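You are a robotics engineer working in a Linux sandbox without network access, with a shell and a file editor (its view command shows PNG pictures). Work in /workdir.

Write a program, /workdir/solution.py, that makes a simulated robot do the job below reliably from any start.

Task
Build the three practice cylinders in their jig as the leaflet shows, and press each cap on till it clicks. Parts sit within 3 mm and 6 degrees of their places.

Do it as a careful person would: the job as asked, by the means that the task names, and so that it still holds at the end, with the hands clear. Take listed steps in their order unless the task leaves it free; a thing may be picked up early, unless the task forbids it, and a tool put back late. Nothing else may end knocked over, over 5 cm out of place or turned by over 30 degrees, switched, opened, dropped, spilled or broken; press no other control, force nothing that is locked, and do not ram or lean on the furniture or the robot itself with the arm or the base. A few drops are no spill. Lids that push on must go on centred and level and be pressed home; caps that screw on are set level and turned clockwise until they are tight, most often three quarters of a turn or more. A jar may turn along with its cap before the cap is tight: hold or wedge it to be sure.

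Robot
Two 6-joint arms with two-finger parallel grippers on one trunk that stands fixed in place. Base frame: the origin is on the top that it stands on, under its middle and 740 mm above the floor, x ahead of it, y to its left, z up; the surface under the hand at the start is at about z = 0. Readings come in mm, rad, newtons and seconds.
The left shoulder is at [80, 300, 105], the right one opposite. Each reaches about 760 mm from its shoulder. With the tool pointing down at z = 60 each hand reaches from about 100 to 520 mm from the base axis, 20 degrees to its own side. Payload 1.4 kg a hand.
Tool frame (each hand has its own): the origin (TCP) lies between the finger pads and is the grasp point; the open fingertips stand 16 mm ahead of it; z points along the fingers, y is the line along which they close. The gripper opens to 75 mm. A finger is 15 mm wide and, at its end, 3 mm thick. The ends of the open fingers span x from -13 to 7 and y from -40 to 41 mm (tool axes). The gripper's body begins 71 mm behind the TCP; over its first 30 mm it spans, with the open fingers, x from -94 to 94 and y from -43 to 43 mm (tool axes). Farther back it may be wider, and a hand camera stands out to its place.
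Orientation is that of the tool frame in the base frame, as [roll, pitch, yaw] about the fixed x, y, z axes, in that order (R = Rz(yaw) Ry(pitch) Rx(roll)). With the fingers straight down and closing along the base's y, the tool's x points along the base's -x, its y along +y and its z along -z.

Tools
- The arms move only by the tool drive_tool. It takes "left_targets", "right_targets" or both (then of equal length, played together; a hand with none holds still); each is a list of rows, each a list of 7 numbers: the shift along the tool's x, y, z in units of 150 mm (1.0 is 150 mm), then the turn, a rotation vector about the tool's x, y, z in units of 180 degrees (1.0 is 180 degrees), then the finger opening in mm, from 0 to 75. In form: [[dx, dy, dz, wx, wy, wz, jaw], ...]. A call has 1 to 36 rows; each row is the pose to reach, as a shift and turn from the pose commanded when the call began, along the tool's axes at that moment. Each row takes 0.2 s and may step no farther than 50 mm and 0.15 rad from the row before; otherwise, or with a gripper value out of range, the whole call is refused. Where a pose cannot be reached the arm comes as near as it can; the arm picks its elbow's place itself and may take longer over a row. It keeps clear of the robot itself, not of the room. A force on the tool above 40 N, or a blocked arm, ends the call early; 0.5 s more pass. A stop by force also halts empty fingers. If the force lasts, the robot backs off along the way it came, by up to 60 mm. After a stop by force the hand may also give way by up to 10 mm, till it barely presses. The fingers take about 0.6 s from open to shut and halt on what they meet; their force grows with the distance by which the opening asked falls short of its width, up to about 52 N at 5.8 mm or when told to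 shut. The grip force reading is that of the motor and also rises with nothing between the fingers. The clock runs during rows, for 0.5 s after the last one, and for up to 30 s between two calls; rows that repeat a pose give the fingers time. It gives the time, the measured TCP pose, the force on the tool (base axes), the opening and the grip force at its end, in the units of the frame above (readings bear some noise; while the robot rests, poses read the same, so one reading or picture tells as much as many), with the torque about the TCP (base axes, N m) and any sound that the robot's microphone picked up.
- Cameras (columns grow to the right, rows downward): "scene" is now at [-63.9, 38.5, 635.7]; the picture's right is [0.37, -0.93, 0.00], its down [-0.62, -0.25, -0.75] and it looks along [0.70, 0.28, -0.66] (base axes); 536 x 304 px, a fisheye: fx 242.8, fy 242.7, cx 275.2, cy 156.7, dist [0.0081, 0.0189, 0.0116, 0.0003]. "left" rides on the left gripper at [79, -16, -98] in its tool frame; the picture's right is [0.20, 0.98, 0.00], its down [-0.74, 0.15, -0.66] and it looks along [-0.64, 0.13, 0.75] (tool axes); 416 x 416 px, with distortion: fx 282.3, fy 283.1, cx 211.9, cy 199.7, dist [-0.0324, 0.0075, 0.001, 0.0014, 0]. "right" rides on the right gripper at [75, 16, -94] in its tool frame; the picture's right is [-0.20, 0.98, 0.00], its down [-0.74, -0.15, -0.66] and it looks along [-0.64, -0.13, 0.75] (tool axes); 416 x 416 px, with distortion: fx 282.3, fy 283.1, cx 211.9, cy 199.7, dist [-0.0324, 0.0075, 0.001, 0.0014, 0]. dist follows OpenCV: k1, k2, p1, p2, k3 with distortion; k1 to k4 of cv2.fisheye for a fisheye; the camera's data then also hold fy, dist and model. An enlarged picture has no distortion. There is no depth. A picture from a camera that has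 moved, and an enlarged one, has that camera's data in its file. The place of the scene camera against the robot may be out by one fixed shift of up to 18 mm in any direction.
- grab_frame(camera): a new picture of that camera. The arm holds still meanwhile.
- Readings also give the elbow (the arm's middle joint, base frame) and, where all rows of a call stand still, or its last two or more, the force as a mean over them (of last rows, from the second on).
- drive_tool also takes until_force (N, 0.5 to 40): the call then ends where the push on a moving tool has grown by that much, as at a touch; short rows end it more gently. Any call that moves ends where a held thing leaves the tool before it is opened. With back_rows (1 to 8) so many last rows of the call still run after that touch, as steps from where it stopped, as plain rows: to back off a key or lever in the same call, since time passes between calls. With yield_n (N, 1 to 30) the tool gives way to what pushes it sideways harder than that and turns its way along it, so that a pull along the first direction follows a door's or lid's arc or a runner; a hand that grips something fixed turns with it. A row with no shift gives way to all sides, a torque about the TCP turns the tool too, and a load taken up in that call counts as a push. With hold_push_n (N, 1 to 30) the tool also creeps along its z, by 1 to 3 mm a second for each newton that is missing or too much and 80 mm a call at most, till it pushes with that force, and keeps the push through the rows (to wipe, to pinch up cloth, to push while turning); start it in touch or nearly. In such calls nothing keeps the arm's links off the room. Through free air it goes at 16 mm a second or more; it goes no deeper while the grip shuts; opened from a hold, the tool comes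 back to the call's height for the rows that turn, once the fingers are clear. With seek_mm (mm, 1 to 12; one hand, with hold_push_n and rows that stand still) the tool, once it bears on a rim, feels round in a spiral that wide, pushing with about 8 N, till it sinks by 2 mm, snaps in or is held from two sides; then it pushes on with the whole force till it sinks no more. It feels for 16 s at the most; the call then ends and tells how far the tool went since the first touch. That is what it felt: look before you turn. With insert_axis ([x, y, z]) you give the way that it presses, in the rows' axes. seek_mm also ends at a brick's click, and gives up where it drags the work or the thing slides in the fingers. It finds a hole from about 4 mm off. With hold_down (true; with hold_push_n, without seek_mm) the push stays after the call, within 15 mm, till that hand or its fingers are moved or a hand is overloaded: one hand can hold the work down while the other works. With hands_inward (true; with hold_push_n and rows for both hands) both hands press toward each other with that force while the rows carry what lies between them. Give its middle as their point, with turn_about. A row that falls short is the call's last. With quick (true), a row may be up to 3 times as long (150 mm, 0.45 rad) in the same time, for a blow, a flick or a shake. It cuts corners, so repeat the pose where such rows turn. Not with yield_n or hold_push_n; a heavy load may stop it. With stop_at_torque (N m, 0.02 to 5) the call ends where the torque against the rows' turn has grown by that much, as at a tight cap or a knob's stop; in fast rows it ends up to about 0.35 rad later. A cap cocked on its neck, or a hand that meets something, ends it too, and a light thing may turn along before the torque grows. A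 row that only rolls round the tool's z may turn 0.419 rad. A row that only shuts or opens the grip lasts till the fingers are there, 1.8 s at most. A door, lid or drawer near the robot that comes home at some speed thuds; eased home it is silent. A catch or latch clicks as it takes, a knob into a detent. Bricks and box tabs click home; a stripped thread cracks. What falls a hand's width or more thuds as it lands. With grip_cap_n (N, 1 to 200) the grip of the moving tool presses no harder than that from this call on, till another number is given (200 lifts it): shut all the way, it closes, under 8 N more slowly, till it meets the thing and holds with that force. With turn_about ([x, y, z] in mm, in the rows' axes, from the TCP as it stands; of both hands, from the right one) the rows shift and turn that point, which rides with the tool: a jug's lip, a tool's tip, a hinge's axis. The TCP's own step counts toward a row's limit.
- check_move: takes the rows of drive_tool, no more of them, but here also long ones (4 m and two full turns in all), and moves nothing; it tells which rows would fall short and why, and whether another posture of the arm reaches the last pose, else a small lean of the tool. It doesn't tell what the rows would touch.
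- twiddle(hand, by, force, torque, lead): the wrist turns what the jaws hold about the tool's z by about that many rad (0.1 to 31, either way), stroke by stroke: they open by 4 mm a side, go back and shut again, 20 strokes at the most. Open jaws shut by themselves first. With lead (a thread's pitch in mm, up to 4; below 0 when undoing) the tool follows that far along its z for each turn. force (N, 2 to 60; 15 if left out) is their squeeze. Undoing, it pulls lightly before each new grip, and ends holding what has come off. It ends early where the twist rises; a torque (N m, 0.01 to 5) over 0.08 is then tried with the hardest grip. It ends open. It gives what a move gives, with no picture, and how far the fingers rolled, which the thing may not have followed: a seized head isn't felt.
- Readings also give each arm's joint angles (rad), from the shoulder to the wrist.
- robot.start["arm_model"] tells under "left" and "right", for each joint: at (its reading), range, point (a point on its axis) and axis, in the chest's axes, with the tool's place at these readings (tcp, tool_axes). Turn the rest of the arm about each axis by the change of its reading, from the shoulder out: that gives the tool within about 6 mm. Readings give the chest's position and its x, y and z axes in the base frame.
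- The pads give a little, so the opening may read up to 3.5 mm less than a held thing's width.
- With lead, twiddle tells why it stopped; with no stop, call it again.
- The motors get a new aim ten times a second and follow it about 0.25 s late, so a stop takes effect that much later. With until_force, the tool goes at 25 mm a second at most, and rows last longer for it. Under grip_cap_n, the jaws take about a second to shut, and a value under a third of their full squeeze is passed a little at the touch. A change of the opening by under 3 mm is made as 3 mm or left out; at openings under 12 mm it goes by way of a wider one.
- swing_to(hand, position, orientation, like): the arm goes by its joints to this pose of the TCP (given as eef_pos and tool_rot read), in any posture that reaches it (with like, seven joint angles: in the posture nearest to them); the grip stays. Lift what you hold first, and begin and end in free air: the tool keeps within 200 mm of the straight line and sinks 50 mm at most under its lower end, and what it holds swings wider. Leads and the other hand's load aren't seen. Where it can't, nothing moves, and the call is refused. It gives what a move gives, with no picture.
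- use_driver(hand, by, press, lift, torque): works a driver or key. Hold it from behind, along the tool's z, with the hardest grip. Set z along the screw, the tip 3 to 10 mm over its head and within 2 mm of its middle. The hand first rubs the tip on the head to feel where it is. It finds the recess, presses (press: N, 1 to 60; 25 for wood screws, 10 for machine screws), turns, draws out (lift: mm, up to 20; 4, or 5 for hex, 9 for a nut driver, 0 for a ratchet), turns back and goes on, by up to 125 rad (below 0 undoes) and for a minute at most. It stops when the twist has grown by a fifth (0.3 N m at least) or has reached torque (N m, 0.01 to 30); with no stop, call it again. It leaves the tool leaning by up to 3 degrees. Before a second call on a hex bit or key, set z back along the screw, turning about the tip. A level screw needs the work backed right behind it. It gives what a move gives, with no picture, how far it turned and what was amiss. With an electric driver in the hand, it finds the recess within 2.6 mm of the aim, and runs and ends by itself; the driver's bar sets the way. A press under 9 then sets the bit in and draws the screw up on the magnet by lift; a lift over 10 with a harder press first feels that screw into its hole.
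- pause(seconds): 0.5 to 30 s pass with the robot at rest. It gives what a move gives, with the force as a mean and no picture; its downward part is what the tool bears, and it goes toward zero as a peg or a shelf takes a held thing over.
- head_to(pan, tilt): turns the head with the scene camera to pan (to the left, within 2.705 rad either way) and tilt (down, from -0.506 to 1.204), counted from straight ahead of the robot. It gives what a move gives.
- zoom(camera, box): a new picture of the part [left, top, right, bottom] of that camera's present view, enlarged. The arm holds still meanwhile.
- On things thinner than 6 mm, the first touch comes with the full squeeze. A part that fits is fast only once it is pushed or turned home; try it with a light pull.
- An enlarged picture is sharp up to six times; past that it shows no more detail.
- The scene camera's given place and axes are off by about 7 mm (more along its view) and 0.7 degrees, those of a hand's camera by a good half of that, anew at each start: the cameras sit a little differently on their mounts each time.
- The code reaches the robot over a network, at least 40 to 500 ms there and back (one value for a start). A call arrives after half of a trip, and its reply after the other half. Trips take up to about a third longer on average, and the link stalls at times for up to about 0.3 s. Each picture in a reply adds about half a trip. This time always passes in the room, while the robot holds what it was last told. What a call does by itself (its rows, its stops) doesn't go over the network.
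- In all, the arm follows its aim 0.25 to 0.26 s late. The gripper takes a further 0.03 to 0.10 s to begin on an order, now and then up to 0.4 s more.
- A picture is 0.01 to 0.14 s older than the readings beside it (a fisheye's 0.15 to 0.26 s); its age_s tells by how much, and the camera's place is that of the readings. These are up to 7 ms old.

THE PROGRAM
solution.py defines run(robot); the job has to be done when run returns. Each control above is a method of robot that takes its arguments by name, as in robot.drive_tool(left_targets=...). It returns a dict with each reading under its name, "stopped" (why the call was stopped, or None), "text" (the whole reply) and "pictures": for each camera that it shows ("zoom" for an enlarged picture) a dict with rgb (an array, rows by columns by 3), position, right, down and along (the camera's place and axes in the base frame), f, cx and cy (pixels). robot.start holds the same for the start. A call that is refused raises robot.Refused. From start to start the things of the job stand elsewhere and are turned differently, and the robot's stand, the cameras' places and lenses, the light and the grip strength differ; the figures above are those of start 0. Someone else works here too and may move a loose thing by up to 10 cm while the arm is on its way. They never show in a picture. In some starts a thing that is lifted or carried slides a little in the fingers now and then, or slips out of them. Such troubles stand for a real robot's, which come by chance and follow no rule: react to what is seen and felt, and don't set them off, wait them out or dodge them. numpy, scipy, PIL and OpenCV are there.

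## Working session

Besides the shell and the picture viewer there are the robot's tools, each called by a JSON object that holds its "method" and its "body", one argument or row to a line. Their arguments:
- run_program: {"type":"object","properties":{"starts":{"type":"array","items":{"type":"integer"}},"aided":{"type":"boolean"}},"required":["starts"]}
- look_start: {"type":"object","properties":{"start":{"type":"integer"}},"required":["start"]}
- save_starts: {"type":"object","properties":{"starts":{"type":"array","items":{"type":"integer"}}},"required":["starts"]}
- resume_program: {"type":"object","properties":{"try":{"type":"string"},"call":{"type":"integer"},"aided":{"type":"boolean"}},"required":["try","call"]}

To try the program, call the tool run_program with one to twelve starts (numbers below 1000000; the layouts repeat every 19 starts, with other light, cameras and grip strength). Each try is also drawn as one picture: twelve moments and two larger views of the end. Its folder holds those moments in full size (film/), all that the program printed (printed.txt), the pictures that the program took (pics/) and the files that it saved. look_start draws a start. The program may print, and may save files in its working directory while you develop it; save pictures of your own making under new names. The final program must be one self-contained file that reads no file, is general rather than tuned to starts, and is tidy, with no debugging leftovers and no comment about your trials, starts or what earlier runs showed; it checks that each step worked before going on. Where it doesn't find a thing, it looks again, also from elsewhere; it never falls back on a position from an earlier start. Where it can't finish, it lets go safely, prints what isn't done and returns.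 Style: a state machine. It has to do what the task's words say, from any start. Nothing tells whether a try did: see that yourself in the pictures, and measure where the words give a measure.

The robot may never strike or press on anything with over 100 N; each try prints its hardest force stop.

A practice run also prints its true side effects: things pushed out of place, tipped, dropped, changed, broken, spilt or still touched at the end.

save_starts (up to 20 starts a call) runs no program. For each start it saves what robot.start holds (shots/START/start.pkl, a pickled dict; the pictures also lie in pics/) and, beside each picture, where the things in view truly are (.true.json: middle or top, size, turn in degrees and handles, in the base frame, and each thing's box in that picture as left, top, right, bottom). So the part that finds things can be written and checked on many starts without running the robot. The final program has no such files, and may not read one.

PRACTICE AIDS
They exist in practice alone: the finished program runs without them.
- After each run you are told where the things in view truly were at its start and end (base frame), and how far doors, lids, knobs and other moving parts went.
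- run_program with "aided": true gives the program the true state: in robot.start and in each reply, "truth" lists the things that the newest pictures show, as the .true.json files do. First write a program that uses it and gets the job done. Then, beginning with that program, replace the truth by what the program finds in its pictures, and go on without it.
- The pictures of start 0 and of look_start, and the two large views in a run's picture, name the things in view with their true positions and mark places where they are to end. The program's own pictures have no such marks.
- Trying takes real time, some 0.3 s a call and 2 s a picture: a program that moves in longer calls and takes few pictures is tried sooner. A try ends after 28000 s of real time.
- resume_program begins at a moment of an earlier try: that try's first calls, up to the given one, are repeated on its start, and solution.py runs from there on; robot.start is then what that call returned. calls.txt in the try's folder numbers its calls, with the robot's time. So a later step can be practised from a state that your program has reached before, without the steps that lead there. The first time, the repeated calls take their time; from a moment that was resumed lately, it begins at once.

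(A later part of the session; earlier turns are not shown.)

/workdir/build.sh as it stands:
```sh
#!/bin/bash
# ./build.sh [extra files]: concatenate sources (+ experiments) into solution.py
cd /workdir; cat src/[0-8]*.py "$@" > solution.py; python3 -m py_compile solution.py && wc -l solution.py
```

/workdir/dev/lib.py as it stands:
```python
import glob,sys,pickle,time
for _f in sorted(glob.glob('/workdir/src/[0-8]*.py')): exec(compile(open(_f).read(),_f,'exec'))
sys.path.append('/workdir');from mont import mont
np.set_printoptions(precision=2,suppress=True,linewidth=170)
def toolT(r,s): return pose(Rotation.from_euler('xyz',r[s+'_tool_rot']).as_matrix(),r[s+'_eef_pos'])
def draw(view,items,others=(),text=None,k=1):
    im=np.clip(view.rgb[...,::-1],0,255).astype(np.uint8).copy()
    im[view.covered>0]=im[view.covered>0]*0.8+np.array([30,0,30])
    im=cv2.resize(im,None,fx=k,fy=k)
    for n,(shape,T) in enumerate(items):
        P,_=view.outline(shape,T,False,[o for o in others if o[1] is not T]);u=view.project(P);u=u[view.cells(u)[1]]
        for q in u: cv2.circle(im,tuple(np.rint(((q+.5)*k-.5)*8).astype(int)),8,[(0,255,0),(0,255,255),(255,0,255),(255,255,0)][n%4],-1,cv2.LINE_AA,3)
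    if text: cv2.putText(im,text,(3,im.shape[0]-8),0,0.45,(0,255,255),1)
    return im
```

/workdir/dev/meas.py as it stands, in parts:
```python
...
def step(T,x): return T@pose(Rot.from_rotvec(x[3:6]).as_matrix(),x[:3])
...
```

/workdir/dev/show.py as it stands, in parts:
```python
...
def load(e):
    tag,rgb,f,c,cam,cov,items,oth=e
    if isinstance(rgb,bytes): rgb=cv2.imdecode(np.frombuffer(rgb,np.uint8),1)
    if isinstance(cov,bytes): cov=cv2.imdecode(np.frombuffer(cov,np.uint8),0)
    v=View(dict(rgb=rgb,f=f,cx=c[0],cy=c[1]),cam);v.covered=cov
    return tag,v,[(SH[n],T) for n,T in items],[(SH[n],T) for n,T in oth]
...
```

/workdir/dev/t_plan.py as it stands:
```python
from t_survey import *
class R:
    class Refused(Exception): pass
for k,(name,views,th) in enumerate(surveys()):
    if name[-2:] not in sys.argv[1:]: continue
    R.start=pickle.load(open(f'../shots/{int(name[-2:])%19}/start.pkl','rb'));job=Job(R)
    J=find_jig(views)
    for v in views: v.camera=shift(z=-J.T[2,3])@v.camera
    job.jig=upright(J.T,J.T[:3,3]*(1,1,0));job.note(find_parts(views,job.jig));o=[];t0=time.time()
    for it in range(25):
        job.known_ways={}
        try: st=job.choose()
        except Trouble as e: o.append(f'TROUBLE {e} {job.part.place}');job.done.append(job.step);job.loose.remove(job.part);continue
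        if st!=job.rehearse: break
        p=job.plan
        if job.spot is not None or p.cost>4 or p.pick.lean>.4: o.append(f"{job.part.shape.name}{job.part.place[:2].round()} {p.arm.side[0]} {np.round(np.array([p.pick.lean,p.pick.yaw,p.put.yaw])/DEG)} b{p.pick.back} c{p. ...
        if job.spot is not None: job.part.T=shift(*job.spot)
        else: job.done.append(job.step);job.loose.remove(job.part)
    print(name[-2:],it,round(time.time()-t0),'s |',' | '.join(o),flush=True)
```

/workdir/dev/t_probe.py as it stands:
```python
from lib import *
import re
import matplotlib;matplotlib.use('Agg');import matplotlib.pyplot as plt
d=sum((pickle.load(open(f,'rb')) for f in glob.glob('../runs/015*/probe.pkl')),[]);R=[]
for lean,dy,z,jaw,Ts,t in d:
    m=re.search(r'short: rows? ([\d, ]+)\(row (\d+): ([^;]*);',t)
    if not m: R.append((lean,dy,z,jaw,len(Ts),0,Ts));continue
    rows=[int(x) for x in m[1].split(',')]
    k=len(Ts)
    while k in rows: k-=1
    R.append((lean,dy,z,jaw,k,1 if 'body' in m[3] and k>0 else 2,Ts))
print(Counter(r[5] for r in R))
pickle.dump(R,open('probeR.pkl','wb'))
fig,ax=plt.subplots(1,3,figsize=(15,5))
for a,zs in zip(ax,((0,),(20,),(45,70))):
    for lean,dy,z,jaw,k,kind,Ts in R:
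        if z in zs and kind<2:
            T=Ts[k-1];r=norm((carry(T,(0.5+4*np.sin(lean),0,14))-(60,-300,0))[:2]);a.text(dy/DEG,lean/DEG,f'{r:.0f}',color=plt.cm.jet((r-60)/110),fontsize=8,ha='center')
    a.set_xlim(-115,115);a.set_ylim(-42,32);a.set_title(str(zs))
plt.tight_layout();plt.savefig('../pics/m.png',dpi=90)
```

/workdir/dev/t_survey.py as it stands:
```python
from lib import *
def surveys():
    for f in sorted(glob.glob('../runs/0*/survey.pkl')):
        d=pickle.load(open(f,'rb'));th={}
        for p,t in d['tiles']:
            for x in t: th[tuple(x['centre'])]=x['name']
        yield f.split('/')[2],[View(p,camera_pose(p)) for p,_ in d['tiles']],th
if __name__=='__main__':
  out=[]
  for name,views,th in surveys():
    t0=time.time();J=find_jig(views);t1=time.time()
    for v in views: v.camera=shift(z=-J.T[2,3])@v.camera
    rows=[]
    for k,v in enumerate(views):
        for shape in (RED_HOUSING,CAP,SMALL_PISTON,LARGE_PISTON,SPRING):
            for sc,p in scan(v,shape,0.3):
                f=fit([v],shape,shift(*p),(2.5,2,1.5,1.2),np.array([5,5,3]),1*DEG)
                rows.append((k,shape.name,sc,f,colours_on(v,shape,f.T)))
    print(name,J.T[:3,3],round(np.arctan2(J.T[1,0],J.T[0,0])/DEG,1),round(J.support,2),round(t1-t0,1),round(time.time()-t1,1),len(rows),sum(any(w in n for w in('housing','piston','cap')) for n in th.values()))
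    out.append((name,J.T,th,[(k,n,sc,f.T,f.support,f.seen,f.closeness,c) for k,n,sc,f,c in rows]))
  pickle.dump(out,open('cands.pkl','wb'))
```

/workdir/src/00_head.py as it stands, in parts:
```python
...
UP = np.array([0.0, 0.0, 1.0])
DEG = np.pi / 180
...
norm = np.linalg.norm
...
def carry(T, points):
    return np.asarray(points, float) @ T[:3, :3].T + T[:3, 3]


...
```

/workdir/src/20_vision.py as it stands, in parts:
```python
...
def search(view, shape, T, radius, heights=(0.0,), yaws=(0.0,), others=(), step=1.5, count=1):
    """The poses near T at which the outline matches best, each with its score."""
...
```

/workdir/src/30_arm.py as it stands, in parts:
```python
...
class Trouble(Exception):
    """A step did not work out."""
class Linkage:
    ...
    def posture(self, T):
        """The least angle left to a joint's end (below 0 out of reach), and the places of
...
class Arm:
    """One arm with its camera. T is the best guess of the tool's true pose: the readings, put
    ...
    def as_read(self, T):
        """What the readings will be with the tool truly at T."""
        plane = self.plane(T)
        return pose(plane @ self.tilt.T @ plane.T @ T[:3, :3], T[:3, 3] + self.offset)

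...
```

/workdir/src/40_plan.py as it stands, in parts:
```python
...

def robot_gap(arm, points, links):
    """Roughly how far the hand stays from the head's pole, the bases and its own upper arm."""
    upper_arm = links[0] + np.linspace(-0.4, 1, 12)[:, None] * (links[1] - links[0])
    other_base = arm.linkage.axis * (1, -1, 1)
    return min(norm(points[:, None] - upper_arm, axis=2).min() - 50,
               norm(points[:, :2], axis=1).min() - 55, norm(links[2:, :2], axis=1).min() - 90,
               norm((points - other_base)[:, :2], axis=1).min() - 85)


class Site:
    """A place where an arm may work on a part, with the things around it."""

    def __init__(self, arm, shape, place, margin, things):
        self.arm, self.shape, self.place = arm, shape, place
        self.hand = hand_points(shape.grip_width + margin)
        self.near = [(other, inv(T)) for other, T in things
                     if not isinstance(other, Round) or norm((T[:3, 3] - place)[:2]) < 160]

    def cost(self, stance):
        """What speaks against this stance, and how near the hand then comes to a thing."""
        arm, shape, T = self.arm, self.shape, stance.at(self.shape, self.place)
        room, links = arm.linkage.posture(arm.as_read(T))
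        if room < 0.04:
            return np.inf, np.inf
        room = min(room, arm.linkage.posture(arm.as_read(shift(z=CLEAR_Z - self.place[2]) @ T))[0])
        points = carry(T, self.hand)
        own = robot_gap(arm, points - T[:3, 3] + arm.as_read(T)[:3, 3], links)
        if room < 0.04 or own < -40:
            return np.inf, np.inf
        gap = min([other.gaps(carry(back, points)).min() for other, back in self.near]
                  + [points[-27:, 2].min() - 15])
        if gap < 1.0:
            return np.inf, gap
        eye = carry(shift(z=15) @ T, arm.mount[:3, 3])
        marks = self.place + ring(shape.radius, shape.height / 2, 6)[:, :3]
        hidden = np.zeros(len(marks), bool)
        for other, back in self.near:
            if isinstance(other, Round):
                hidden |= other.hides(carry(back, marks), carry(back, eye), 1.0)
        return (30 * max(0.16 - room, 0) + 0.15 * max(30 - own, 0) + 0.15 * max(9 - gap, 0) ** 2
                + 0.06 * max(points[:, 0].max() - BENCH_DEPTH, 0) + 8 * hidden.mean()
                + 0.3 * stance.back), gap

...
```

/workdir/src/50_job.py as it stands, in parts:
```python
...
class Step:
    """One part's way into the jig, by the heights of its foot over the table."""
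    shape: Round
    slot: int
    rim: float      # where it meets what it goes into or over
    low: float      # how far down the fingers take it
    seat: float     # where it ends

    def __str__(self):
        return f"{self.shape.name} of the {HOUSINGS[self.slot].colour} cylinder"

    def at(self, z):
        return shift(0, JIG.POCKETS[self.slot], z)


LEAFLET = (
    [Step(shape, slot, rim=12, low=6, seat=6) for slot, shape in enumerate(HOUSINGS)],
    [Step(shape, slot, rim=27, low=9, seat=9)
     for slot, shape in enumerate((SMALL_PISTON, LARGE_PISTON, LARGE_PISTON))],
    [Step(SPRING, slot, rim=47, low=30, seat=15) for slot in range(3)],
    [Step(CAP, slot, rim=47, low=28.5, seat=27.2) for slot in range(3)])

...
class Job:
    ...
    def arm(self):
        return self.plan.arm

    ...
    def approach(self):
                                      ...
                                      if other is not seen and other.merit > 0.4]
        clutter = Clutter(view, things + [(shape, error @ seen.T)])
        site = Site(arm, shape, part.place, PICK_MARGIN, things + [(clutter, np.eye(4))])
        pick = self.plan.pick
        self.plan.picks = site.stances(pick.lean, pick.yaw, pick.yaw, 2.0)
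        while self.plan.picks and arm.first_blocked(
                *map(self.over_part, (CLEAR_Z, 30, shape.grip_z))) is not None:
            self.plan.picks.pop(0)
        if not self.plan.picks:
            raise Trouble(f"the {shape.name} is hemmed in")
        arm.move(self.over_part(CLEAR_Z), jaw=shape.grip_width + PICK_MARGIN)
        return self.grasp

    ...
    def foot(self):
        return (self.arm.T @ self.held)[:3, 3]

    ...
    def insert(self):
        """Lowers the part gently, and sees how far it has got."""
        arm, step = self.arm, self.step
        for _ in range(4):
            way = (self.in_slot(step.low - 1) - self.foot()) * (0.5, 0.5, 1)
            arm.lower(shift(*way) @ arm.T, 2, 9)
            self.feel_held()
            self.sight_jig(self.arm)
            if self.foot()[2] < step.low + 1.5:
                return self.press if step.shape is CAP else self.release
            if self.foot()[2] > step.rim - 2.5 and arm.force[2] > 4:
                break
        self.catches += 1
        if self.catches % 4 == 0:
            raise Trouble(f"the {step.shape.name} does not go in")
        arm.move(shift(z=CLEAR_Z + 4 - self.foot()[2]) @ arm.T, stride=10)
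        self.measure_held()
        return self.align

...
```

```bash
cd /workdir/dev; sed -i '/matplotlib/d;/^fig,ax/,$d' t_probe.py; python3 t_probe.py; cat > t_fit.py <<'E'
from lib import *
from scipy.optimize import least_squares
class Rb: pass
Rb.start=pickle.load(open('../shots/13/start.pkl','rb'));arm=Arm(Rb,'right');L=arm.linkage
R=[r for r in pickle.load(open('probeR.pkl','rb')) if r[5]==1]
Ts=[];
for lean,dy,z,jaw,k,kind,T in R:
    S=T[k-1].copy();S[:3,3]=(T[k-1][:3,3]+T[k][:3,3])/2;Ts.append(S)
Ts=np.array(Ts);links=np.array([L.posture(T)[1] for T in Ts]);jaw=np.array([r[3] for r in R])
rr=np.array([norm((carry(T,(0,0,14))-L.axis)[:2]) for T in Ts]);lean=np.array([r[0] for r in R])/DEG;dy=np.array([r[1] for r in R])/DEG;z=np.array([r[2] for r in R])
if __name__=='__main__':
  for zs in ((0,),(20,),(45,70)):
    print('z',zs,' dy:',list(range(-100,101,20)))
    for l in range(-35,30,10):
        print(f'{l:4d}',' '.join(f'{np.mean(rr[m]):5.0f}' if (m:=(abs(lean-l)<=5)&(abs(dy-d)<=10)&np.isin(z,zs)).any() else '    .' for d in range(-100,101,20)))
E
python3 t_fit.py
```

```text
Counter({1: 634, 2: 17, 0: 9})
z (0,)  dy: [-100, -80, -60, -40, -20, 0, 20, 40, 60, 80, 100]
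 -35   119    96    71    60    59    81    92     .    97    96   114
 -25   132   107    76    63    79   105   112     .    96    96   122
 -15   129   120    80    75    90   118   129   130   102   114   132
  -5   128   124   105    90   109   148   150   132   111   122   127
   5   133   128   122     .   131   174   169   121   119   125   132
  15   130     .   129   118   146   181     .   141   129     .   129
  25     .   131   133   121   167     .     .   136   132   128   128
z (20,)  dy: [-100, -80, -60, -40, -20, 0, 20, 40, 60, 80, 100]
 -35     .   108    75    59    63    73    81    87    90    88   120
 -25   128   108    92     .    61    83   102   103   100   104   130
 -15   128   124    90    78    93   103   116     .     .     .   125
  -5     .   128   112    68     .   147     .   130   120     .   132
   5   132   124     .   100   107   157   165   133   127     .   134
  15   132   132   133   113   154   181   180   163   133   132   131
  25   128     .   141   129     .     .     .   148     .   128     .
z (45, 70)  dy: [-100, -80, -60, -40, -20, 0, 20, 40, 60, 80, 100]
 -35   127   104    91    72    65    72    76    80    83   102   124
 -25   122   111    96    80    68    79     .    87    93   116   122
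 -15   125     .   102    80    84    81    93    88   103   106   122
  -5   118   116   107    92    75   113   110   107   108   118     .
   5   124   116   115   102    73   161   145   122   120   121   117
  15   120   129   121   104   126   166   155   125   122   122   118
  25   112   124   126    98     .   182   179   130   127   120   112
```

```bash
cd /workdir/dev; cat > t_fit2.py <<'E'
from t_fit import *
def seg(P,a,b):
    d=b-a;t=np.clip(((P-a[:,None])*d[:,None]).sum(2)/(d*d).sum(1)[:,None],0,1);return norm(P-a[:,None]-t[...,None]*d[:,None],axis=2)
def gap(p,Ts=Ts,links=links,jaw=jaw):
    cam=p[0:4];b1=p[4:8];b2=p[8:12];ra,top=p[12:14];rb=p[14]
    S=[cam,b1,b1*(1,-1,1,1),b2,b2*(1,-1,1,1)];S=np.array(S)
    P=np.einsum('nij,kj->nki',Ts[:,:3,:3],S[:,:3])+Ts[:,None,:3,3]
    base=np.tile(L.axis,(len(Ts),1))
    g=np.minimum(seg(P,links[:,0],links[:,1])-ra,seg(P,base,base+(0,0,top))-rb)-S[:,3]
    return g.min(1)
rng=np.random.default_rng(0);best=[]
for it in range(40):
    p0=np.array([85,16,-100,20, 0,40,-80,15, -60,60,-85,20, 40,100,45.])+rng.normal(0,1,15)*np.array([10,10,10,5,20,15,20,5,20,15,20,5,3,15,5])
    r=least_squares(lambda p:np.r_[gap(p),(p[12]-40)*3],p0,loss='soft_l1',f_scale=2,max_nfev=80);best.append((r.cost,r.x))
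best.sort(key=lambda b:b[0])
for c,x in best[:4]: g=gap(x);print(round(c),x.round(0),np.percentile(g,[1,5,25,50,75,95,99]).round(1))
E
python3 t_fit2.py
```

```text
1662 [  85.   20. -144.   25.   -2.   37.  -18.   19.  -10.   47.  -64.   26.   40.  140.   45.] [-6.5 -4.6 -1.8 -0.1  2.   5.5  8.8]
1769 [  84.   20. -141.   25.   -4.   36.  -15.   21.  -10.   46.  -63.   27.   40.   75.   42.] [-6.4 -4.7 -1.9 -0.1  1.9  5.6  8.9]
1929 [    86.     20.   -139.     23. 130406. 192269. 638604. 679377.    -11.     43.    -62.     30.     40.    120.     51.] [-6.9 -5.  -2.1  0.   1.9  6.5 10.1]
2104 [  86.   20. -138.   23.   -1.   54.  -65.   17.  -34.   13.  -43.   59.   40.  126.   50.] [-12.1  -7.8  -2.2   0.1   2.    4.6   6.9]
```

```bash
cd /workdir/dev; cat > t_fit3.py <<'E'
from t_fit import *
import re
d=pickle.load(open('../runs/013_start32/probe.pkl','rb'));A={s:Arm(Rb,s) for s in('left','right')}
def seg(P,a,b):
    d=b-a;t=np.clip((P-a)@d/(d@d),0,1);return norm(P-a-t[:,None]*d,axis=1)
o=[]
for side,name,pl,lean,dy,T,jaw,own,room,t in d:
    a=A[side];L=a.linkage;s=1 if side=='right' else -1
    S=np.array([(85,20*s,-143,25),(-2,37,-18,19),(-2,-37,-18,19),(-10,47,-64,26),(-10,-47,-64,26)])
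    P=carry(T,S[:,:3]);lk=L.posture(T)[1];ob=L.axis*(1,-1,1)
    g=[(seg(P,lk[0],lk[1])-40-S[:,3]).min(),(seg(P,L.axis,L.axis+140*UP)-45-S[:,3]).min(),(seg(P,ob,ob+140*UP)-45-S[:,3]).min(),(norm(P[:,:2],axis=1)-S[:,3]).min(),norm(lk[2:,:2],axis=1).min()]
    ok='every' in t or not re.search(r'rows? [\d, ]*3 \(',t)
    if (ok!=(min(g[:3])>0) and abs(min(g[:3]))>3 and 'p' and 'another posture' not in t and ('body' in t or 'other arm' in t or ok)) or (ok and g[3]<60): print(side,name,pl[:2],lean,dy,'OK' if ok else 'arm' if 'other arm' in t else 'body',np.round(g))
E
python3 t_fit3.py
```

```text
right cap [ 178. -354.] -40 -105 body [ 14.  10. 587. 353. 475.]
right cap [ 178. -354.] -30 -105 body [  7.   8. 584. 351. 462.]
right cap [ 178. -354.] 10 -105 body [  4.  15. 547. 327. 402.]
right cap [ 178. -354.] 10 105 body [  3.  15. 582. 347. 386.]
left large piston [131. 233.] -40 -45 body [  3.  31. 405. 169. 156.]
left large piston [131. 233.] -30 75 body [  3.   7. 457. 236. 383.]
left spring [ 132. -261.] 40 -45 body [231. 377.  28. 207. 239.]
left spring [ 132. -261.] 40 -15 arm [237. 333.   7. 140. 192.]
left spring [ 132. -261.] 50 -45 body [273. 373.  32. 204. 230.]
left spring [ 132. -261.] 50 -15 arm [270. 324.  11. 136. 169.]
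left cap [ 144. -270.] 40 -45 arm [222. 388.  28. 221. 252.]
left cap [ 144. -270.] 40 -15 arm [232. 343.   7. 153. 205.]
left cap [ 144. -270.] 50 -15 arm [270. 335.  10. 148. 181.]
right large piston [131. 233.] 25 0 arm [163. 327.  14. 108. 208.]
right large piston [131. 233.] 25 15 arm [159. 326.  25. 133. 214.]
right large piston [131. 233.] 40 -15 arm [245. 320.  11.  77. 149.]
right large piston [131. 233.] 40 0 arm [235. 305.  21.  91. 156.]
right large piston [131. 233.] 40 15 body [232. 305.  32. 124. 172.]
right large piston [131. 233.] 40 45 body [236. 350.  51. 183. 219.]
right large piston [131. 233.] 50 -15 arm [270. 312.  14.  69. 116.]
right large piston [131. 233.] 50 0 arm [258. 296.  25.  84. 130.]
right large piston [131. 233.] 50 15 body [256. 297.  36. 121. 152.]
right large piston [131. 233.] 50 45 body [271. 346.  55. 180. 213.]
right cap [ 190. -239.] -40 105 body [ 24.  23. 413. 226. 137.]
right cap [ 190. -239.] -30 105 body [ 18.  21. 422. 236. 166.]
right cap [ 190. -239.] -20 105 body [ 14.  21. 432. 247. 198.]
right cap [ 190. -239.] -10 105 body [ 12.  22. 443. 259. 230.]
right cap [ 190. -239.] 40 -45 body [  7.  11. 395. 145. 241.]
right cap [ 190. -239.] 50 -45 body [  6.   3. 392. 140. 217.]
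left cap [  94. -123.] -40 -105 body [187. 296.  73.  56. 109.]
left cap [  94. -123.] -30 -105 body [207. 297.  70.  63. 105.]
left cap [  94. -123.] -20 -105 body [225. 299.  66.  72. 104.]
left cap [  94. -123.] -10 -75 body [170. 315.  57.  77. 150.]
left cap [  94. -123.] 0 -75 body [194. 311.  64.  81. 147.]
left cap [  94. -123.] 0 0 OK [105. 271.  92.  54. 194.]
left cap [  94. -123.] 0 15 body [117. 281.  80.  44. 198.]
left cap [  94. -123.] 10 0 OK [146. 245. 105.  42. 155.]
left cap [  94. -123.] 10 15 OK [158. 257.  93.  21. 157.]
left cap [  94. -123.] 10 45 OK [201. 302.  72.  42. 160.]
left cap [  94. -123.] 25 0 OK [174. 214. 120.  40. 106.]
left cap [  94. -123.] 25 15 body [187. 228. 110.   3. 101.]
left cap [  94. -123.] 40 0 OK [177. 191. 127.  47.  84.]
left cap [  94. -123.] 40 15 body [193. 208. 116.   7.  66.]
left cap [  94. -123.] 50 -15 OK [176. 184. 140.  60. 111.]
left cap [  94. -123.] 50 0 OK [174. 182. 131.  52.  87.]
left cap [  94. -123.] 50 15 body [192. 200. 120.  12.  62.]
right cap [  94. -123.] -40 75 body [ 57.  89. 285.  59.  59.]
right cap [  94. -123.] -40 105 body [ 54.  56. 310.  61. 130.]
right cap [  94. -123.] -30 0 body [ 51. 120. 298.  63. 118.]
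right cap [  94. -123.] -30 15 body [ 46. 115. 310.  65.  85.]
right cap [  94. -123.] -30 75 body [ 63.  87. 290.  69.  51.]
right cap [  94. -123.] -30 105 body [ 50.  56. 309.  65. 124.]
right cap [  94. -123.] -20 0 body [ 44.  90. 309.  70. 115.]
right cap [  94. -123.] -20 15 body [ 40.  85. 321.  76.  89.]
right cap [  94. -123.] -20 75 body [ 69.  80. 295.  79.  62.]
right cap [  94. -123.] -10 75 body [ 61.  74. 301.  91.  87.]
right cap [  94. -123.] 0 -105 OK [ 49.  61. 301.  48. 196.]
right cap [  94. -123.] 10 -105 OK [ 52.  65. 292.  32. 165.]
right cap [  94. -123.] 40 45 body [ 38.  44. 359. 155. 235.]
right cap [  94. -123.] 50 -45 body [ 36.  40. 340.  90. 184.]
right cap [  94. -123.] 50 45 body [ 36.  40. 363. 159. 262.]
```

```bash
cd /workdir; python3 - <<'E'
s=open('src/40_plan.py').read()
a=s.index("def robot_gap");b=s.index("class Site")
s=s[:a]+'''def robot_gap(arm, T, links):
    """How far the hand stays from its own upper arm, the two bases and the head's pole."""
    balls = np.array([(85, 20 * np.sign(arm.mount[1, 3]), -143, 25), (-2, 37, -18, 19),
                      (-2, -37, -18, 19), (-10, 47, -64, 26), (-10, -47, -64, 26)])
    centres, base = carry(T, balls[:, :3]), arm.linkage.axis
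    other_base = base * (1, -1, 1)
    gaps = [norm(links[2:, :2], axis=1).min() - 90]
    for start, end, radius in ((links[0], links[1], 40), (base, base + 140 * UP, 45),
                               (other_base, other_base + 140 * UP, 80), (0 * UP, 700 * UP, 35)):
        along = np.clip((centres - start) @ (end - start) / norm(end - start) ** 2, 0, 1)
        gaps += list(norm(centres - start - np.outer(along, end - start), axis=1)
                     - balls[:, 3] - radius)
    return min(gaps)


'''+s[b:]
s=s.replace('''        points = carry(T, self.hand)
        own = robot_gap(arm, points - T[:3, 3] + arm.as_read(T)[:3, 3], links)
        if room < 0.04 or own < -40:
''','''        points, own = carry(T, self.hand), robot_gap(arm, arm.as_read(T), links)
        if room < 0.04 or own < -2:
''')
s=s.replace("0.15 * max(30 - own, 0)","0.02 * max(28 - own, 0) ** 2")
open('src/40_plan.py','w').write(s)
s=open('src/50_job.py').read()
s=s.replace('''    low: float      # how far down the fingers take it
''','''    inside: float   # below this it is surely in
    low: float      # how far down the fingers take it
''')
s=s.replace("rim=12, low=6","rim=12, inside=8.8, low=6").replace("rim=27, low=9","rim=27, inside=14, low=9").replace("rim=47, low=30","rim=47, inside=35, low=30").replace("rim=47, low=28.5","rim=47, inside=30.8, low=28.5")
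s=s.replace("if self.foot()[2] < step.low + 1.5:","if self.foot()[2] < step.inside:")
s=s.replace('''        if not self.plan.picks:
            raise Trouble(f"the {shape.name} is hemmed in")
''','''        if not self.plan.picks:
            self.known_ways = {}
            raise Trouble(f"the {shape.name} is hemmed in")
''')
open('src/50_job.py','w').write(s)
E
./build.sh dbg.py; cd dev; timeout 500 python3 t_plan.py 32 33 36 26 27 28
```

```text
1566 solution.py
26 12 14 s | silver housing[566. 277.] l [25. -0. -0.] b0.0 c8.2 
27 13 12 s | silver housing[333. 144.] l [ 25. -29. -14.] b0.0 c5.0  | red housing[608. 158.] l [ 40.   1. -29.] b0.0 c7.9 RELAY | small piston[492. -49.] r [25. 31.  1.] b0.0 c1.1 
28 12 10 s | 
32 13 12 s | red housing[331. 199.] l [ 20. -15.   0.] b0.0 c4.3  | spring[491.  -8.] r [25. 30.  0.] b0.0 c1.1  | spring[ 121. -261.] r [-30. -15. 120.] b0.0 c19.9 RELAY
33 13 13 s | spring[508. 151.] l [25.  0.  0.] b0.0 c1.1  | cap[ 152. -274.] r [-20. -30.   0.] b0.0 c5.0 RELAY
36 13 13 s | silver housing[251.   8.] r [10. 15.  0.] b0.0 c4.0  | red housing[485. -36.] r [25. 30.  0.] b0.0 c4.8  | large piston[122. 238.] l [ -20.    0. -135.] b0.0 c11.1 RELAY
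```

{"method": "run_program", "body": {
  "starts": [42,44,45,46,47,48,70,71]
}}

```text
start 42: the program ran to its end; ended at 480 s after 370 calls; force stops 0; side effects: none; picture: runs/016_start42/film.png
truly, at the start (base frame, mm): cylinder housing middle [402.0, -21.0, 13.0], turned 144.0 degrees; small piston middle [218.0, 84.0, 19.0], turned 175.0 degrees; cylinder housing middle [234.0, -57.0, 13.0], turned 12.0 degrees; large piston middle [216.0, 182.0, 19.0], turned -37.0 degrees; cylinder housing middle [357.0, 113.0, 13.0], turned 158.0 degrees; large piston middle [496.0, 66.0, 19.0], turned 41.0 degrees; piston spring middle [460.0, -317.0, 6.0], turned -10.0 degrees; cylinder cap middle [477.0, -145.0, 7.0], turned 129.0 degrees; cylinder cap middle [281.0, -247.0, 7.0], turned 127.0 degrees; cylinder cap middle [451.0, -243.0, 7.0], turned -103.0 degrees; blanking block middle [370.0, -486.0, 14.0], turned -90.0 degrees; valve coil middle [450.0, -550.0, 14.0], turned -90.0 degrees; cylinder leaflet middle [664.0, -118.0, 133.0], turned -88.0 degrees; seal plate middle [280.0, -596.0, 12.0], turned -90.0 degrees; seal plate middle [280.0, -652.0, 12.0], turned -90.0 degrees
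truly, at the end (base frame, mm): cylinder housing middle [333.0, -20.0, 19.0], turned 105.0 degrees; cylinder housing middle [333.0, -90.0, 19.0], turned -49.0 degrees; cylinder housing middle [333.0, -160.0, 19.0], turned 97.0 degrees; large piston middle [333.0, -91.0, 28.0], turned 25.0 degrees; cylinder cap middle [333.0, -90.0, 34.0], turned 130.0 degrees; cylinder cap middle [333.0, -20.0, 34.0], turned 112.0 degrees; cylinder cap middle [333.0, -160.0, 34.0], turned -119.0 degrees; seal plate middle [280.0, -484.0, 12.0], turned -90.0 degrees; blanking block middle [370.0, -486.0, 14.0], turned -90.0 degrees; seal plate middle [280.0, -540.0, 12.0], turned -90.0 degrees; solenoid valve middle [370.0, -544.0, 26.0], turned -90.0 degrees; seal plate middle [280.0, -596.0, 12.0], turned -90.0 degrees; solenoid valve middle [370.0, -602.0, 26.0], turned -90.0 degrees; valve coil middle [450.0, -550.0, 14.0], turned -90.0 degrees; seal plate middle [280.0, -652.0, 12.0], turned -90.0 degrees; valve coil middle [450.0, -610.0, 14.0], turned -90.0 degrees
Done: red housing of the red cylinder
Done: black housing of the black cylinder
Done: silver housing of the silver cylinder
Done: small piston of the black cylinder
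Done: large piston of the red cylinder
Done: large piston of the silver cylinder
Done: spring of the silver cylinder
Done: spring of the red cylinder
Done: spring of the black cylinder
Done: cap of the black cylinder
Done: cap of the silver cylinder
Done: cap of the red cylinder
cpu 94

start 44: the program ran to its end; ended at 501 s after 358 calls; force stops 0; side effects: none; picture: runs/016_start44/film.png
truly, at the start (base frame, mm): cylinder housing middle [427.0, -67.0, 13.0], turned 3.0 degrees; small piston middle [403.0, 64.0, 19.0], turned -16.0 degrees; piston spring middle [485.0, -332.0, 6.0], turned -29.0 degrees; cylinder housing middle [379.0, -296.0, 13.0], turned -58.0 degrees; large piston middle [163.0, -56.0, 19.0], turned -179.0 degrees; cylinder housing middle [382.0, 206.0, 13.0], turned -115.0 degrees; large piston middle [481.0, 65.0, 19.0], turned -52.0 degrees; piston spring middle [510.0, -216.0, 6.0], turned -147.0 degrees; cylinder cap middle [223.0, -146.0, 7.0], turned 156.0 degrees; cylinder cap middle [224.0, -249.0, 7.0], turned 167.0 degrees; cylinder leaflet middle [671.0, -148.0, 133.0], turned -90.0 degrees; seal plate middle [280.0, -590.0, 12.0], turned -90.0 degrees; solenoid valve middle [370.0, -652.0, 26.0], turned -90.0 degrees; seal plate middle [280.0, -646.0, 12.0], turned -90.0 degrees; solenoid valve middle [370.0, -710.0, 26.0], turned -90.0 degrees; seal plate middle [280.0, -702.0, 12.0], turned -90.0 degrees
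truly, at the end (base frame, mm): cylinder housing middle [333.0, -70.0, 19.0], turned -27.0 degrees; cylinder housing middle [333.0, -140.0, 19.0], turned -57.0 degrees; cylinder housing middle [333.0, -209.0, 19.0], turned 157.0 degrees; large piston middle [332.0, -140.0, 28.0], turned -66.0 degrees; cylinder cap middle [333.0, -209.0, 34.0], turned 111.0 degrees; cylinder cap middle [333.0, -140.0, 34.0], turned -177.0 degrees; cylinder cap middle [333.0, -70.0, 34.0], turned -160.0 degrees; seal plate middle [280.0, -534.0, 12.0], turned -90.0 degrees; blanking block middle [370.0, -536.0, 14.0], turned -90.0 degrees; seal plate middle [280.0, -590.0, 12.0], turned -90.0 degrees; solenoid valve middle [370.0, -594.0, 26.0], turned -90.0 degrees; seal plate middle [280.0, -646.0, 12.0], turned -90.0 degrees; valve coil middle [450.0, -600.0, 14.0], turned -90.0 degrees; solenoid valve middle [370.0, -652.0, 26.0], turned -90.0 degrees
Done: red housing of the red cylinder
Done: black housing of the black cylinder
Done: silver housing of the silver cylinder
Done: large piston of the silver cylinder
Done: small piston of the black cylinder
Trouble in 'approach': the large piston is not where it was
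Done: large piston of the red cylinder
Done: spring of the black cylinder
Done: spring of the silver cylinder
Done: spring of the red cylinder
Done: cap of the black cylinder
Done: cap of the silver cylinder
Done: cap of the red cylinder
cpu 102

start 45: the program ran to its end; ended at 514 s after 365 calls; force stops 0; side effects: none; picture: runs/016_start45/film.png
truly, at the start (base frame, mm): cylinder housing middle [265.0, 218.0, 13.0], turned -10.0 degrees; small piston middle [181.0, 17.0, 19.0], turned 5.0 degrees; cylinder housing middle [413.0, 136.0, 13.0], turned -90.0 degrees; large piston middle [208.0, 62.0, 19.0], turned -39.0 degrees; cylinder housing middle [558.0, 282.0, 13.0], turned -146.0 degrees; large piston middle [481.0, 234.0, 19.0], turned -98.0 degrees; cylinder cap middle [324.0, -160.0, 7.0], turned 5.0 degrees; cylinder cap middle [250.0, -60.0, 7.0], turned 165.0 degrees; cylinder cap middle [158.0, -219.0, 7.0], turned -68.0 degrees; blanking block middle [370.0, -336.0, 14.0], turned -90.0 degrees; solenoid valve middle [370.0, -394.0, 26.0], turned -90.0 degrees; valve coil middle [450.0, -400.0, 14.0], turned -90.0 degrees; seal plate middle [280.0, -334.0, 12.0], turned -90.0 degrees; seal plate middle [280.0, -390.0, 12.0], turned -90.0 degrees; solenoid valve middle [370.0, -452.0, 26.0], turned -90.0 degrees; valve coil middle [450.0, -460.0, 14.0], turned -90.0 degrees
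truly, at the end (base frame, mm): cylinder housing middle [333.0, 129.0, 19.0], turned 35.0 degrees; cylinder housing middle [333.0, 60.0, 19.0], turned -57.0 degrees; cylinder housing middle [333.0, -11.0, 19.0], turned -176.0 degrees; large piston middle [333.0, -11.0, 28.0], turned -99.0 degrees; cylinder cap middle [333.0, 60.0, 34.0], turned -25.0 degrees; cylinder cap middle [333.0, 129.0, 34.0], turned -165.0 degrees; cylinder cap middle [333.0, -11.0, 34.0], turned -69.0 degrees; seal plate middle [280.0, -334.0, 12.0], turned -90.0 degrees; seal plate middle [280.0, -390.0, 12.0], turned -90.0 degrees; blanking block middle [370.0, -336.0, 14.0], turned -90.0 degrees; seal plate middle [280.0, -446.0, 12.0], turned -90.0 degrees; solenoid valve middle [370.0, -394.0, 26.0], turned -90.0 degrees; solenoid valve middle [370.0, -452.0, 26.0], turned -90.0 degrees; seal plate middle [280.0, -502.0, 12.0], turned -90.0 degrees; solenoid valve middle [370.0, -510.0, 26.0], turned -90.0 degrees; valve coil middle [450.0, -400.0, 14.0], turned -90.0 degrees
Done: red housing of the red cylinder
Done: black housing of the black cylinder
Done: silver housing of the silver cylinder
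Done: large piston of the red cylinder
Done: small piston of the black cylinder
Trouble in 'approach': the large piston is not where it was
Done: large piston of the silver cylinder
Done: spring of the red cylinder
Done: spring of the silver cylinder
Done: spring of the black cylinder
Done: cap of the black cylinder
Done: cap of the red cylinder
Done: cap of the silver cylinder
cpu 114

start 46: the program did not end by itself; ended at 13 s after 14 calls; force stops 0; side effects: none; picture: runs/016_start46/film.png
truly, at the start (base frame, mm): cylinder housing middle [119.0, -33.0, 13.0], turned 63.0 degrees; small piston middle [491.0, -43.0, 19.0], turned -162.0 degrees; cylinder housing middle [609.0, 164.0, 13.0], turned -111.0 degrees; large piston middle [391.0, -10.0, 19.0], turned -88.0 degrees; cylinder housing middle [336.0, 151.0, 13.0], turned 5.0 degrees; large piston middle [104.0, 70.0, 19.0], turned -95.0 degrees; piston spring middle [404.0, -278.0, 6.0], turned -25.0 degrees; cylinder cap middle [134.0, -160.0, 7.0], turned -98.0 degrees; cylinder cap middle [356.0, -372.0, 7.0], turned -48.0 degrees; cylinder cap middle [497.0, -229.0, 7.0], turned -108.0 degrees; blanking block middle [370.0, -436.0, 14.0], turned -90.0 degrees; seal plate middle [280.0, -434.0, 12.0], turned -90.0 degrees; solenoid valve middle [370.0, -494.0, 26.0], turned -90.0 degrees; valve coil middle [450.0, -500.0, 14.0], turned -90.0 degrees; cylinder leaflet middle [644.0, -171.0, 133.0], turned -88.0 degrees; seal plate middle [280.0, -546.0, 12.0], turned -90.0 degrees
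truly, at the end (base frame, mm): cylinder housing middle [119.0, -33.0, 13.0], turned 63.0 degrees; small piston middle [491.0, -43.0, 19.0], turned -162.0 degrees; cylinder housing middle [609.0, 164.0, 13.0], turned -111.0 degrees; large piston middle [391.0, -10.0, 19.0], turned -88.0 degrees; cylinder housing middle [336.0, 151.0, 13.0], turned 5.0 degrees; large piston middle [104.0, 70.0, 19.0], turned -95.0 degrees; piston spring middle [404.0, -278.0, 6.0], turned -25.0 degrees; cylinder cap middle [134.0, -160.0, 7.0], turned -98.0 degrees; cylinder cap middle [356.0, -372.0, 7.0], turned -48.0 degrees; cylinder cap middle [497.0, -229.0, 7.0], turned -108.0 degrees; seal plate middle [280.0, -434.0, 12.0], turned -90.0 degrees; blanking block middle [370.0, -436.0, 14.0], turned -90.0 degrees; seal plate middle [280.0, -490.0, 12.0], turned -90.0 degrees; solenoid valve middle [370.0, -494.0, 26.0], turned -90.0 degrees; seal plate middle [280.0, -546.0, 12.0], turned -90.0 degrees; solenoid valve middle [370.0, -552.0, 26.0], turned -90.0 degrees

start 47: the program ran to its end; ended at 448 s after 370 calls; force stops 0; side effects: none; picture: runs/016_start47/film.png
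truly, at the start (base frame, mm): cylinder housing middle [381.0, 190.0, 13.0], turned -94.0 degrees; small piston middle [383.0, 19.0, 19.0], turned -123.0 degrees; cylinder housing middle [277.0, 263.0, 13.0], turned -58.0 degrees; large piston middle [431.0, 280.0, 19.0], turned -75.0 degrees; cylinder housing middle [389.0, 124.0, 13.0], turned -40.0 degrees; large piston middle [445.0, 409.0, 19.0], turned 3.0 degrees; cylinder cap middle [183.0, -138.0, 7.0], turned -41.0 degrees; cylinder cap middle [179.0, 24.0, 7.0], turned 91.0 degrees; cylinder cap middle [359.0, -66.0, 7.0], turned 67.0 degrees; valve coil middle [400.0, -350.0, 14.0], turned -90.0 degrees; blanking block middle [320.0, -286.0, 14.0], turned -90.0 degrees; solenoid valve middle [320.0, -344.0, 26.0], turned -90.0 degrees; valve coil middle [400.0, -410.0, 14.0], turned -90.0 degrees; solenoid valve middle [320.0, -402.0, 26.0], turned -90.0 degrees; seal plate middle [230.0, -284.0, 12.0], turned -90.0 degrees; valve coil middle [400.0, -470.0, 14.0], turned -90.0 degrees
truly, at the end (base frame, mm): cylinder housing middle [283.0, 179.0, 19.0], turned -77.0 degrees; cylinder housing middle [283.0, 109.0, 19.0], turned -12.0 degrees; large piston middle [283.0, 109.0, 28.0], turned -75.0 degrees; cylinder housing middle [283.0, 40.0, 19.0], turned -11.0 degrees; large piston middle [282.0, 40.0, 28.0], turned -14.0 degrees; cylinder cap middle [283.0, 109.0, 34.0], turned 34.0 degrees; cylinder cap middle [283.0, 179.0, 34.0], turned 165.0 degrees; cylinder cap middle [283.0, 40.0, 34.0], turned 19.0 degrees; solenoid valve middle [320.0, -344.0, 26.0], turned -90.0 degrees; solenoid valve middle [320.0, -402.0, 26.0], turned -90.0 degrees; seal plate middle [230.0, -340.0, 12.0],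 turned -90.0 degrees; seal plate middle [230.0, -396.0, 12.0], turned -90.0 degrees; blanking block middle [320.0, -286.0, 14.0], turned -90.0 degrees; seal plate middle [230.0, -284.0, 12.0], turned -90.0 degrees; solenoid valve middle [320.0, -460.0, 26.0], turned -90.0 degrees; seal plate middle [230.0, -452.0, 12.0], turned -90.0 degrees
Done: silver housing of the silver cylinder
Done: black housing of the black cylinder
Done: red housing of the red cylinder
Done: large piston of the silver cylinder
Done: small piston of the black cylinder
Done: large piston of the red cylinder
Done: spring of the silver cylinder
Done: spring of the black cylinder
Done: spring of the red cylinder
Done: cap of the silver cylinder
Done: cap of the black cylinder
Done: cap of the red cylinder
cpu 90

start 48: the program ran to its end; ended at 560 s after 333 calls; force stops 0; side effects: none; picture: runs/016_start48/film.png
truly, at the start (base frame, mm): cylinder housing middle [253.0, 3.0, 13.0], turned 66.0 degrees; small piston middle [418.0, 246.0, 19.0], turned 143.0 degrees; cylinder housing middle [96.0, 131.0, 13.0], turned 58.0 degrees; large piston middle [259.0, 130.0, 19.0], turned -48.0 degrees; cylinder housing middle [362.0, 161.0, 13.0], turned 137.0 degrees; large piston middle [409.0, -133.0, 19.0], turned 65.0 degrees; cylinder cap middle [479.0, -352.0, 7.0], turned -31.0 degrees; cylinder cap middle [191.0, -246.0, 7.0], turned -159.0 degrees; cylinder cap middle [451.0, -226.0, 7.0], turned 13.0 degrees; blanking block middle [370.0, -486.0, 14.0], turned -90.0 degrees; cylinder leaflet middle [649.0, -151.0, 133.0], turned -93.0 degrees; seal plate middle [280.0, -596.0, 12.0], turned -90.0 degrees; solenoid valve middle [370.0, -660.0, 26.0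], turned -90.0 degrees; seal plate middle [280.0, -652.0, 12.0], turned -90.0 degrees
truly, at the end (base frame, mm): cylinder housing middle [333.0, -20.0, 19.0], turned 36.0 degrees; small piston middle [333.0, -20.0, 28.0], turned 160.0 degrees; cylinder housing middle [333.0, -90.0, 19.0], turned -47.0 degrees; large piston middle [259.0, 130.0, 19.0], turned -48.0 degrees; cylinder housing middle [362.0, 161.0, 13.0], turned 137.0 degrees; large piston middle [333.0, -90.0, 28.0], turned 36.0 degrees; cylinder cap middle [479.0, -352.0, 7.0], turned -31.0 degrees; cylinder cap middle [333.0, -90.0, 34.0], turned -143.0 degrees; cylinder cap middle [333.0, -20.0, 34.0], turned -2.0 degrees; seal plate middle [280.0, -484.0, 12.0], turned -90.0 degrees; blanking block middle [370.0, -486.0, 14.0], turned -90.0 degrees; seal plate middle [280.0, -540.0, 12.0], turned -90.0 degrees; solenoid valve middle [370.0, -544.0, 26.0], turned -90.0 degrees; seal plate middle [280.0, -596.0, 12.0], turned -90.0 degrees; solenoid valve middle [370.0, -602.0, 26.0], turned -90.0 degrees; valve coil middle [450.0, -550.0, 14.0], turned -90.0 degrees
Done: red housing of the red cylinder
Done: black housing of the black cylinder
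Trouble in 'approach': the silver housing is not where it was
Trouble in 'approach': the silver housing is not where it was
No silver housing is to be found
Done: small piston of the black cylinder
Done: large piston of the red cylinder
Done: spring of the red cylinder
Done: spring of the black cylinder
Done: cap of the black cylinder
Done: cap of the red cylinder
Not done: silver housing of the silver cylinder
Not done: large piston of the silver cylinder
Not done: spring of the silver cylinder
Not done: cap of the silver cylinder
cpu 126

start 70: the program ran to its end; ended at 623 s after 370 calls; force stops 0; side effects: none; picture: runs/016_start70/film.png
truly, at the start (base frame, mm): cylinder housing middle [442.0, 139.0, 13.0], turned -23.0 degrees; small piston middle [259.0, -26.0, 19.0], turned -16.0 degrees; cylinder housing middle [343.0, 196.0, 13.0], turned -66.0 degrees; large piston middle [405.0, -114.0, 19.0], turned 150.0 degrees; cylinder housing middle [454.0, -265.0, 13.0], turned -179.0 degrees; large piston middle [263.0, -203.0, 19.0], turned 102.0 degrees; piston spring middle [478.0, -319.0, 6.0], turned -146.0 degrees; cylinder cap middle [166.0, -24.0, 7.0], turned 12.0 degrees; cylinder cap middle [178.0, -354.0, 7.0], turned 104.0 degrees; cylinder cap middle [336.0, -338.0, 7.0], turned -79.0 degrees; blanking block middle [370.0, -486.0, 14.0], turned -90.0 degrees; valve coil middle [450.0, -550.0, 14.0], turned -90.0 degrees; seal plate middle [280.0, -596.0, 12.0], turned -90.0 degrees; cylinder leaflet middle [647.0, 15.0, 133.0], turned -90.0 degrees; solenoid valve middle [370.0, -660.0, 26.0], turned -90.0 degrees; seal plate middle [280.0, -652.0, 12.0], turned -90.0 degrees
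truly, at the end (base frame, mm): cylinder housing middle [332.0, -20.0, 19.0], turned -8.0 degrees; cylinder housing middle [332.0, -90.0, 19.0], turned -65.0 degrees; cylinder housing middle [333.0, -160.0, 19.0], turned -179.0 degrees; large piston middle [332.0, -160.0, 28.0], turned 73.0 degrees; cylinder cap middle [332.0, -20.0, 34.0], turned 88.0 degrees; cylinder cap middle [333.0, -160.0, 34.0], turned 164.0 degrees; cylinder cap middle [332.0, -90.0, 34.0], turned -79.0 degrees; seal plate middle [280.0, -484.0, 12.0], turned -90.0 degrees; blanking block middle [370.0, -486.0, 14.0], turned -90.0 degrees; seal plate middle [280.0, -540.0, 12.0], turned -90.0 degrees; solenoid valve middle [370.0, -544.0, 26.0], turned -90.0 degrees; seal plate middle [280.0, -596.0, 12.0], turned -90.0 degrees; solenoid valve middle [370.0, -602.0, 26.0], turned -90.0 degrees; valve coil middle [450.0, -550.0, 14.0], turned -90.0 degrees; seal plate middle [280.0, -652.0, 12.0], turned -90.0 degrees; valve coil middle [450.0, -610.0, 14.0], turned -90.0 degrees
Done: silver housing of the silver cylinder
Done: black housing of the black cylinder
Done: red housing of the red cylinder
Done: large piston of the red cylinder
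Done: small piston of the black cylinder
Done: large piston of the silver cylinder
Done: spring of the silver cylinder
Done: spring of the red cylinder
Trouble in 'approach': the spring is hemmed in
Done: spring of the black cylinder
Done: cap of the black cylinder
Done: cap of the red cylinder
Done: cap of the silver cylinder
cpu 116

start 71: the program ran to its end; ended at 442 s after 361 calls; force stops 0; side effects: none; picture: runs/016_start71/film.png
truly, at the start (base frame, mm): cylinder housing middle [326.0, 304.0, 13.0], turned 146.0 degrees; small piston middle [459.0, 59.0, 19.0], turned -135.0 degrees; cylinder housing middle [181.0, 79.0, 13.0], turned -126.0 degrees; large piston middle [417.0, 392.0, 19.0], turned 149.0 degrees; cylinder housing middle [177.0, -1.0, 13.0], turned -113.0 degrees; large piston middle [203.0, 280.0, 19.0], turned 105.0 degrees; piston spring middle [502.0, 154.0, 6.0], turned -32.0 degrees; cylinder cap middle [409.0, -219.0, 7.0], turned -75.0 degrees; cylinder cap middle [144.0, -270.0, 7.0], turned 171.0 degrees; cylinder cap middle [445.0, -141.0, 7.0], turned -55.0 degrees; blanking block middle [370.0, -386.0, 14.0], turned -90.0 degrees; seal plate middle [280.0, -384.0, 12.0], turned -90.0 degrees; solenoid valve middle [370.0, -444.0, 26.0], turned -90.0 degrees; valve coil middle [450.0, -450.0, 14.0], turned -90.0 degrees; valve coil middle [450.0, -510.0, 14.0], turned -90.0 degrees; seal plate middle [280.0, -552.0, 12.0], turned -90.0 degrees
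truly, at the end (base frame, mm): cylinder housing middle [333.0, 80.0, 19.0], turned 146.0 degrees; small piston middle [332.0, 79.0, 28.0], turned -106.0 degrees; cylinder housing middle [333.0, 10.0, 19.0], turned -65.0 degrees; large piston middle [332.0, 10.0, 28.0], turned 135.0 degrees; cylinder housing middle [333.0, -60.0, 19.0], turned 169.0 degrees; piston spring middle [331.0, -60.0, 21.0], turned -32.0 degrees; cylinder cap middle [333.0, 10.0, 34.0], turned -90.0 degrees; cylinder cap middle [333.0, 80.0, 34.0], turned -38.0 degrees; cylinder cap middle [333.0, -60.0, 34.0], turned -85.0 degrees; seal plate middle [280.0, -384.0, 12.0], turned -90.0 degrees; seal plate middle [280.0, -440.0, 12.0], turned -90.0 degrees; blanking block middle [370.0, -386.0, 14.0], turned -90.0 degrees; solenoid valve middle [370.0, -444.0, 26.0], turned -90.0 degrees; seal plate middle [280.0, -496.0, 12.0], turned -90.0 degrees; solenoid valve middle [370.0, -502.0, 26.0], turned -90.0 degrees; seal plate middle [280.0, -552.0, 12.0], turned -90.0 degrees
Done: red housing of the red cylinder
Done: black housing of the black cylinder
Done: silver housing of the silver cylinder
Done: large piston of the red cylinder
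Done: large piston of the silver cylinder
Done: small piston of the black cylinder
Done: spring of the red cylinder
Done: spring of the black cylinder
Done: spring of the silver cylinder
Done: cap of the red cylinder
Done: cap of the silver cylinder
Done: cap of the black cylinder
cpu 102
```

```bash
cd /workdir; cp solution.py backup_016.py; ls runs/016_start46; cat runs/016_start46/printed.txt | tail; tail -5 runs/016_start46/notes.txt | cut -c1-300; tail -4 runs/016_start46/calls.txt | cut -c1-300; for s in 44 45 48; do grep -B6 "!! approach" runs/016_start$s/notes.txt | grep "=====\|parts" | cut -c1-270; done; grep "parts survey" runs/016_start48/notes.txt | cut -c1-600
```

```text
calls.txt
film
film.png
pics
printed.txt
solution.py
11 11.6 s zoom
12 12.0 s zoom
13 12.4 s zoom
14 12.8 s zoom
[226] ===== large piston of the red cylinder [479.1  84.1] left [ 25.  -29.7 -44.7] 0.00 cost 4.09 spot None
[230]  parts approach #63 []
[215] ===== large piston of the silver cylinder [487.1 223.3] left [15.   0.1  0.1] 0.00 cost 0.20 spot None
[219]  parts approach #65 [('large piston', 555, 222, 0.65), ('small piston', 571, 193, 0.33), ('small piston', 650, 191, 0.28), ('small piston', 617, 192, 0.26)]
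[103] ===== silver housing of the silver cylinder [368.4 147.6] left [ 10.  -30.2 -60.2] 0.00 cost 0.02 spot [230.  40.   0.]
[119]  parts approach #31 [('spring', 407, -68, 0.34), ('small piston', 430, 223, 0.33)]
[126] ===== silver housing of the silver cylinder [369.3 148.6] left [ 10.  -30.2 -60.2] 0.00 cost 0.02 spot [190. 100.   0.]
[150]  parts approach #40 [('spring', 407, -68, 0.38), ('small piston', 432, 225, 0.31)]
[8]  parts survey #7 [('cap', 456, -240, 0.8), ('cap', 485, -366, 0.75), ('cap', 196, -257, 0.75), ('large piston', 266, 118, 0.69), ('red housing', 102, 120, 0.69), ('large piston', 415, -146, 0.68), ('spring', 443, -26, 0.62), ('black housing', 259, -9, 0.61), ('spring', 210, -393, 0.58), ('spring', 395, -38, 0.55), ('silver housing', 368, 148, 0.52), ('small piston', 425, 232, 0.39), ('small piston', 583, 46, 0.3), ('small piston', 624, -352, 0.25)]
[126]  parts survey #39 [('cap', 457, -239, 0.8), ('cap', 485, -365, 0.75), ('cap', 196, -256, 0.74), ('large piston', 266, 119, 0.71), ('large piston', 415, -145, 0.67), ('spring', 444, -25, 0.59), ('spring', 210, -391, 0.59), ('silver housing', 369, 149, 0.53), ('spring', 396, -37, 0.53), ('small piston', 426, 234, 0.37), ('small piston', 584, 47, 0.31), ('small piston', 625, -352, 0.26), ('small piston', 606, 47, 0.21)]
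[156]  parts survey #48 [('cap', 456, -241, 0.8), ('cap', 485, -367, 0.79), ('cap', 195, -258, 0.78), ('large piston', 264, 116, 0.68), ('large piston', 414, -147, 0.66), ('spring', 442, -27, 0.64), ('spring', 210, -394, 0.61), ('spring', 395, -39, 0.58), ('silver housing', 368, 146, 0.45), ('small piston', 424, 231, 0.41), ('small piston', 624, -353, 0.24)]tail: cannot open 'runs/016_start46/notes.txt' for reading: No such file or directory
```

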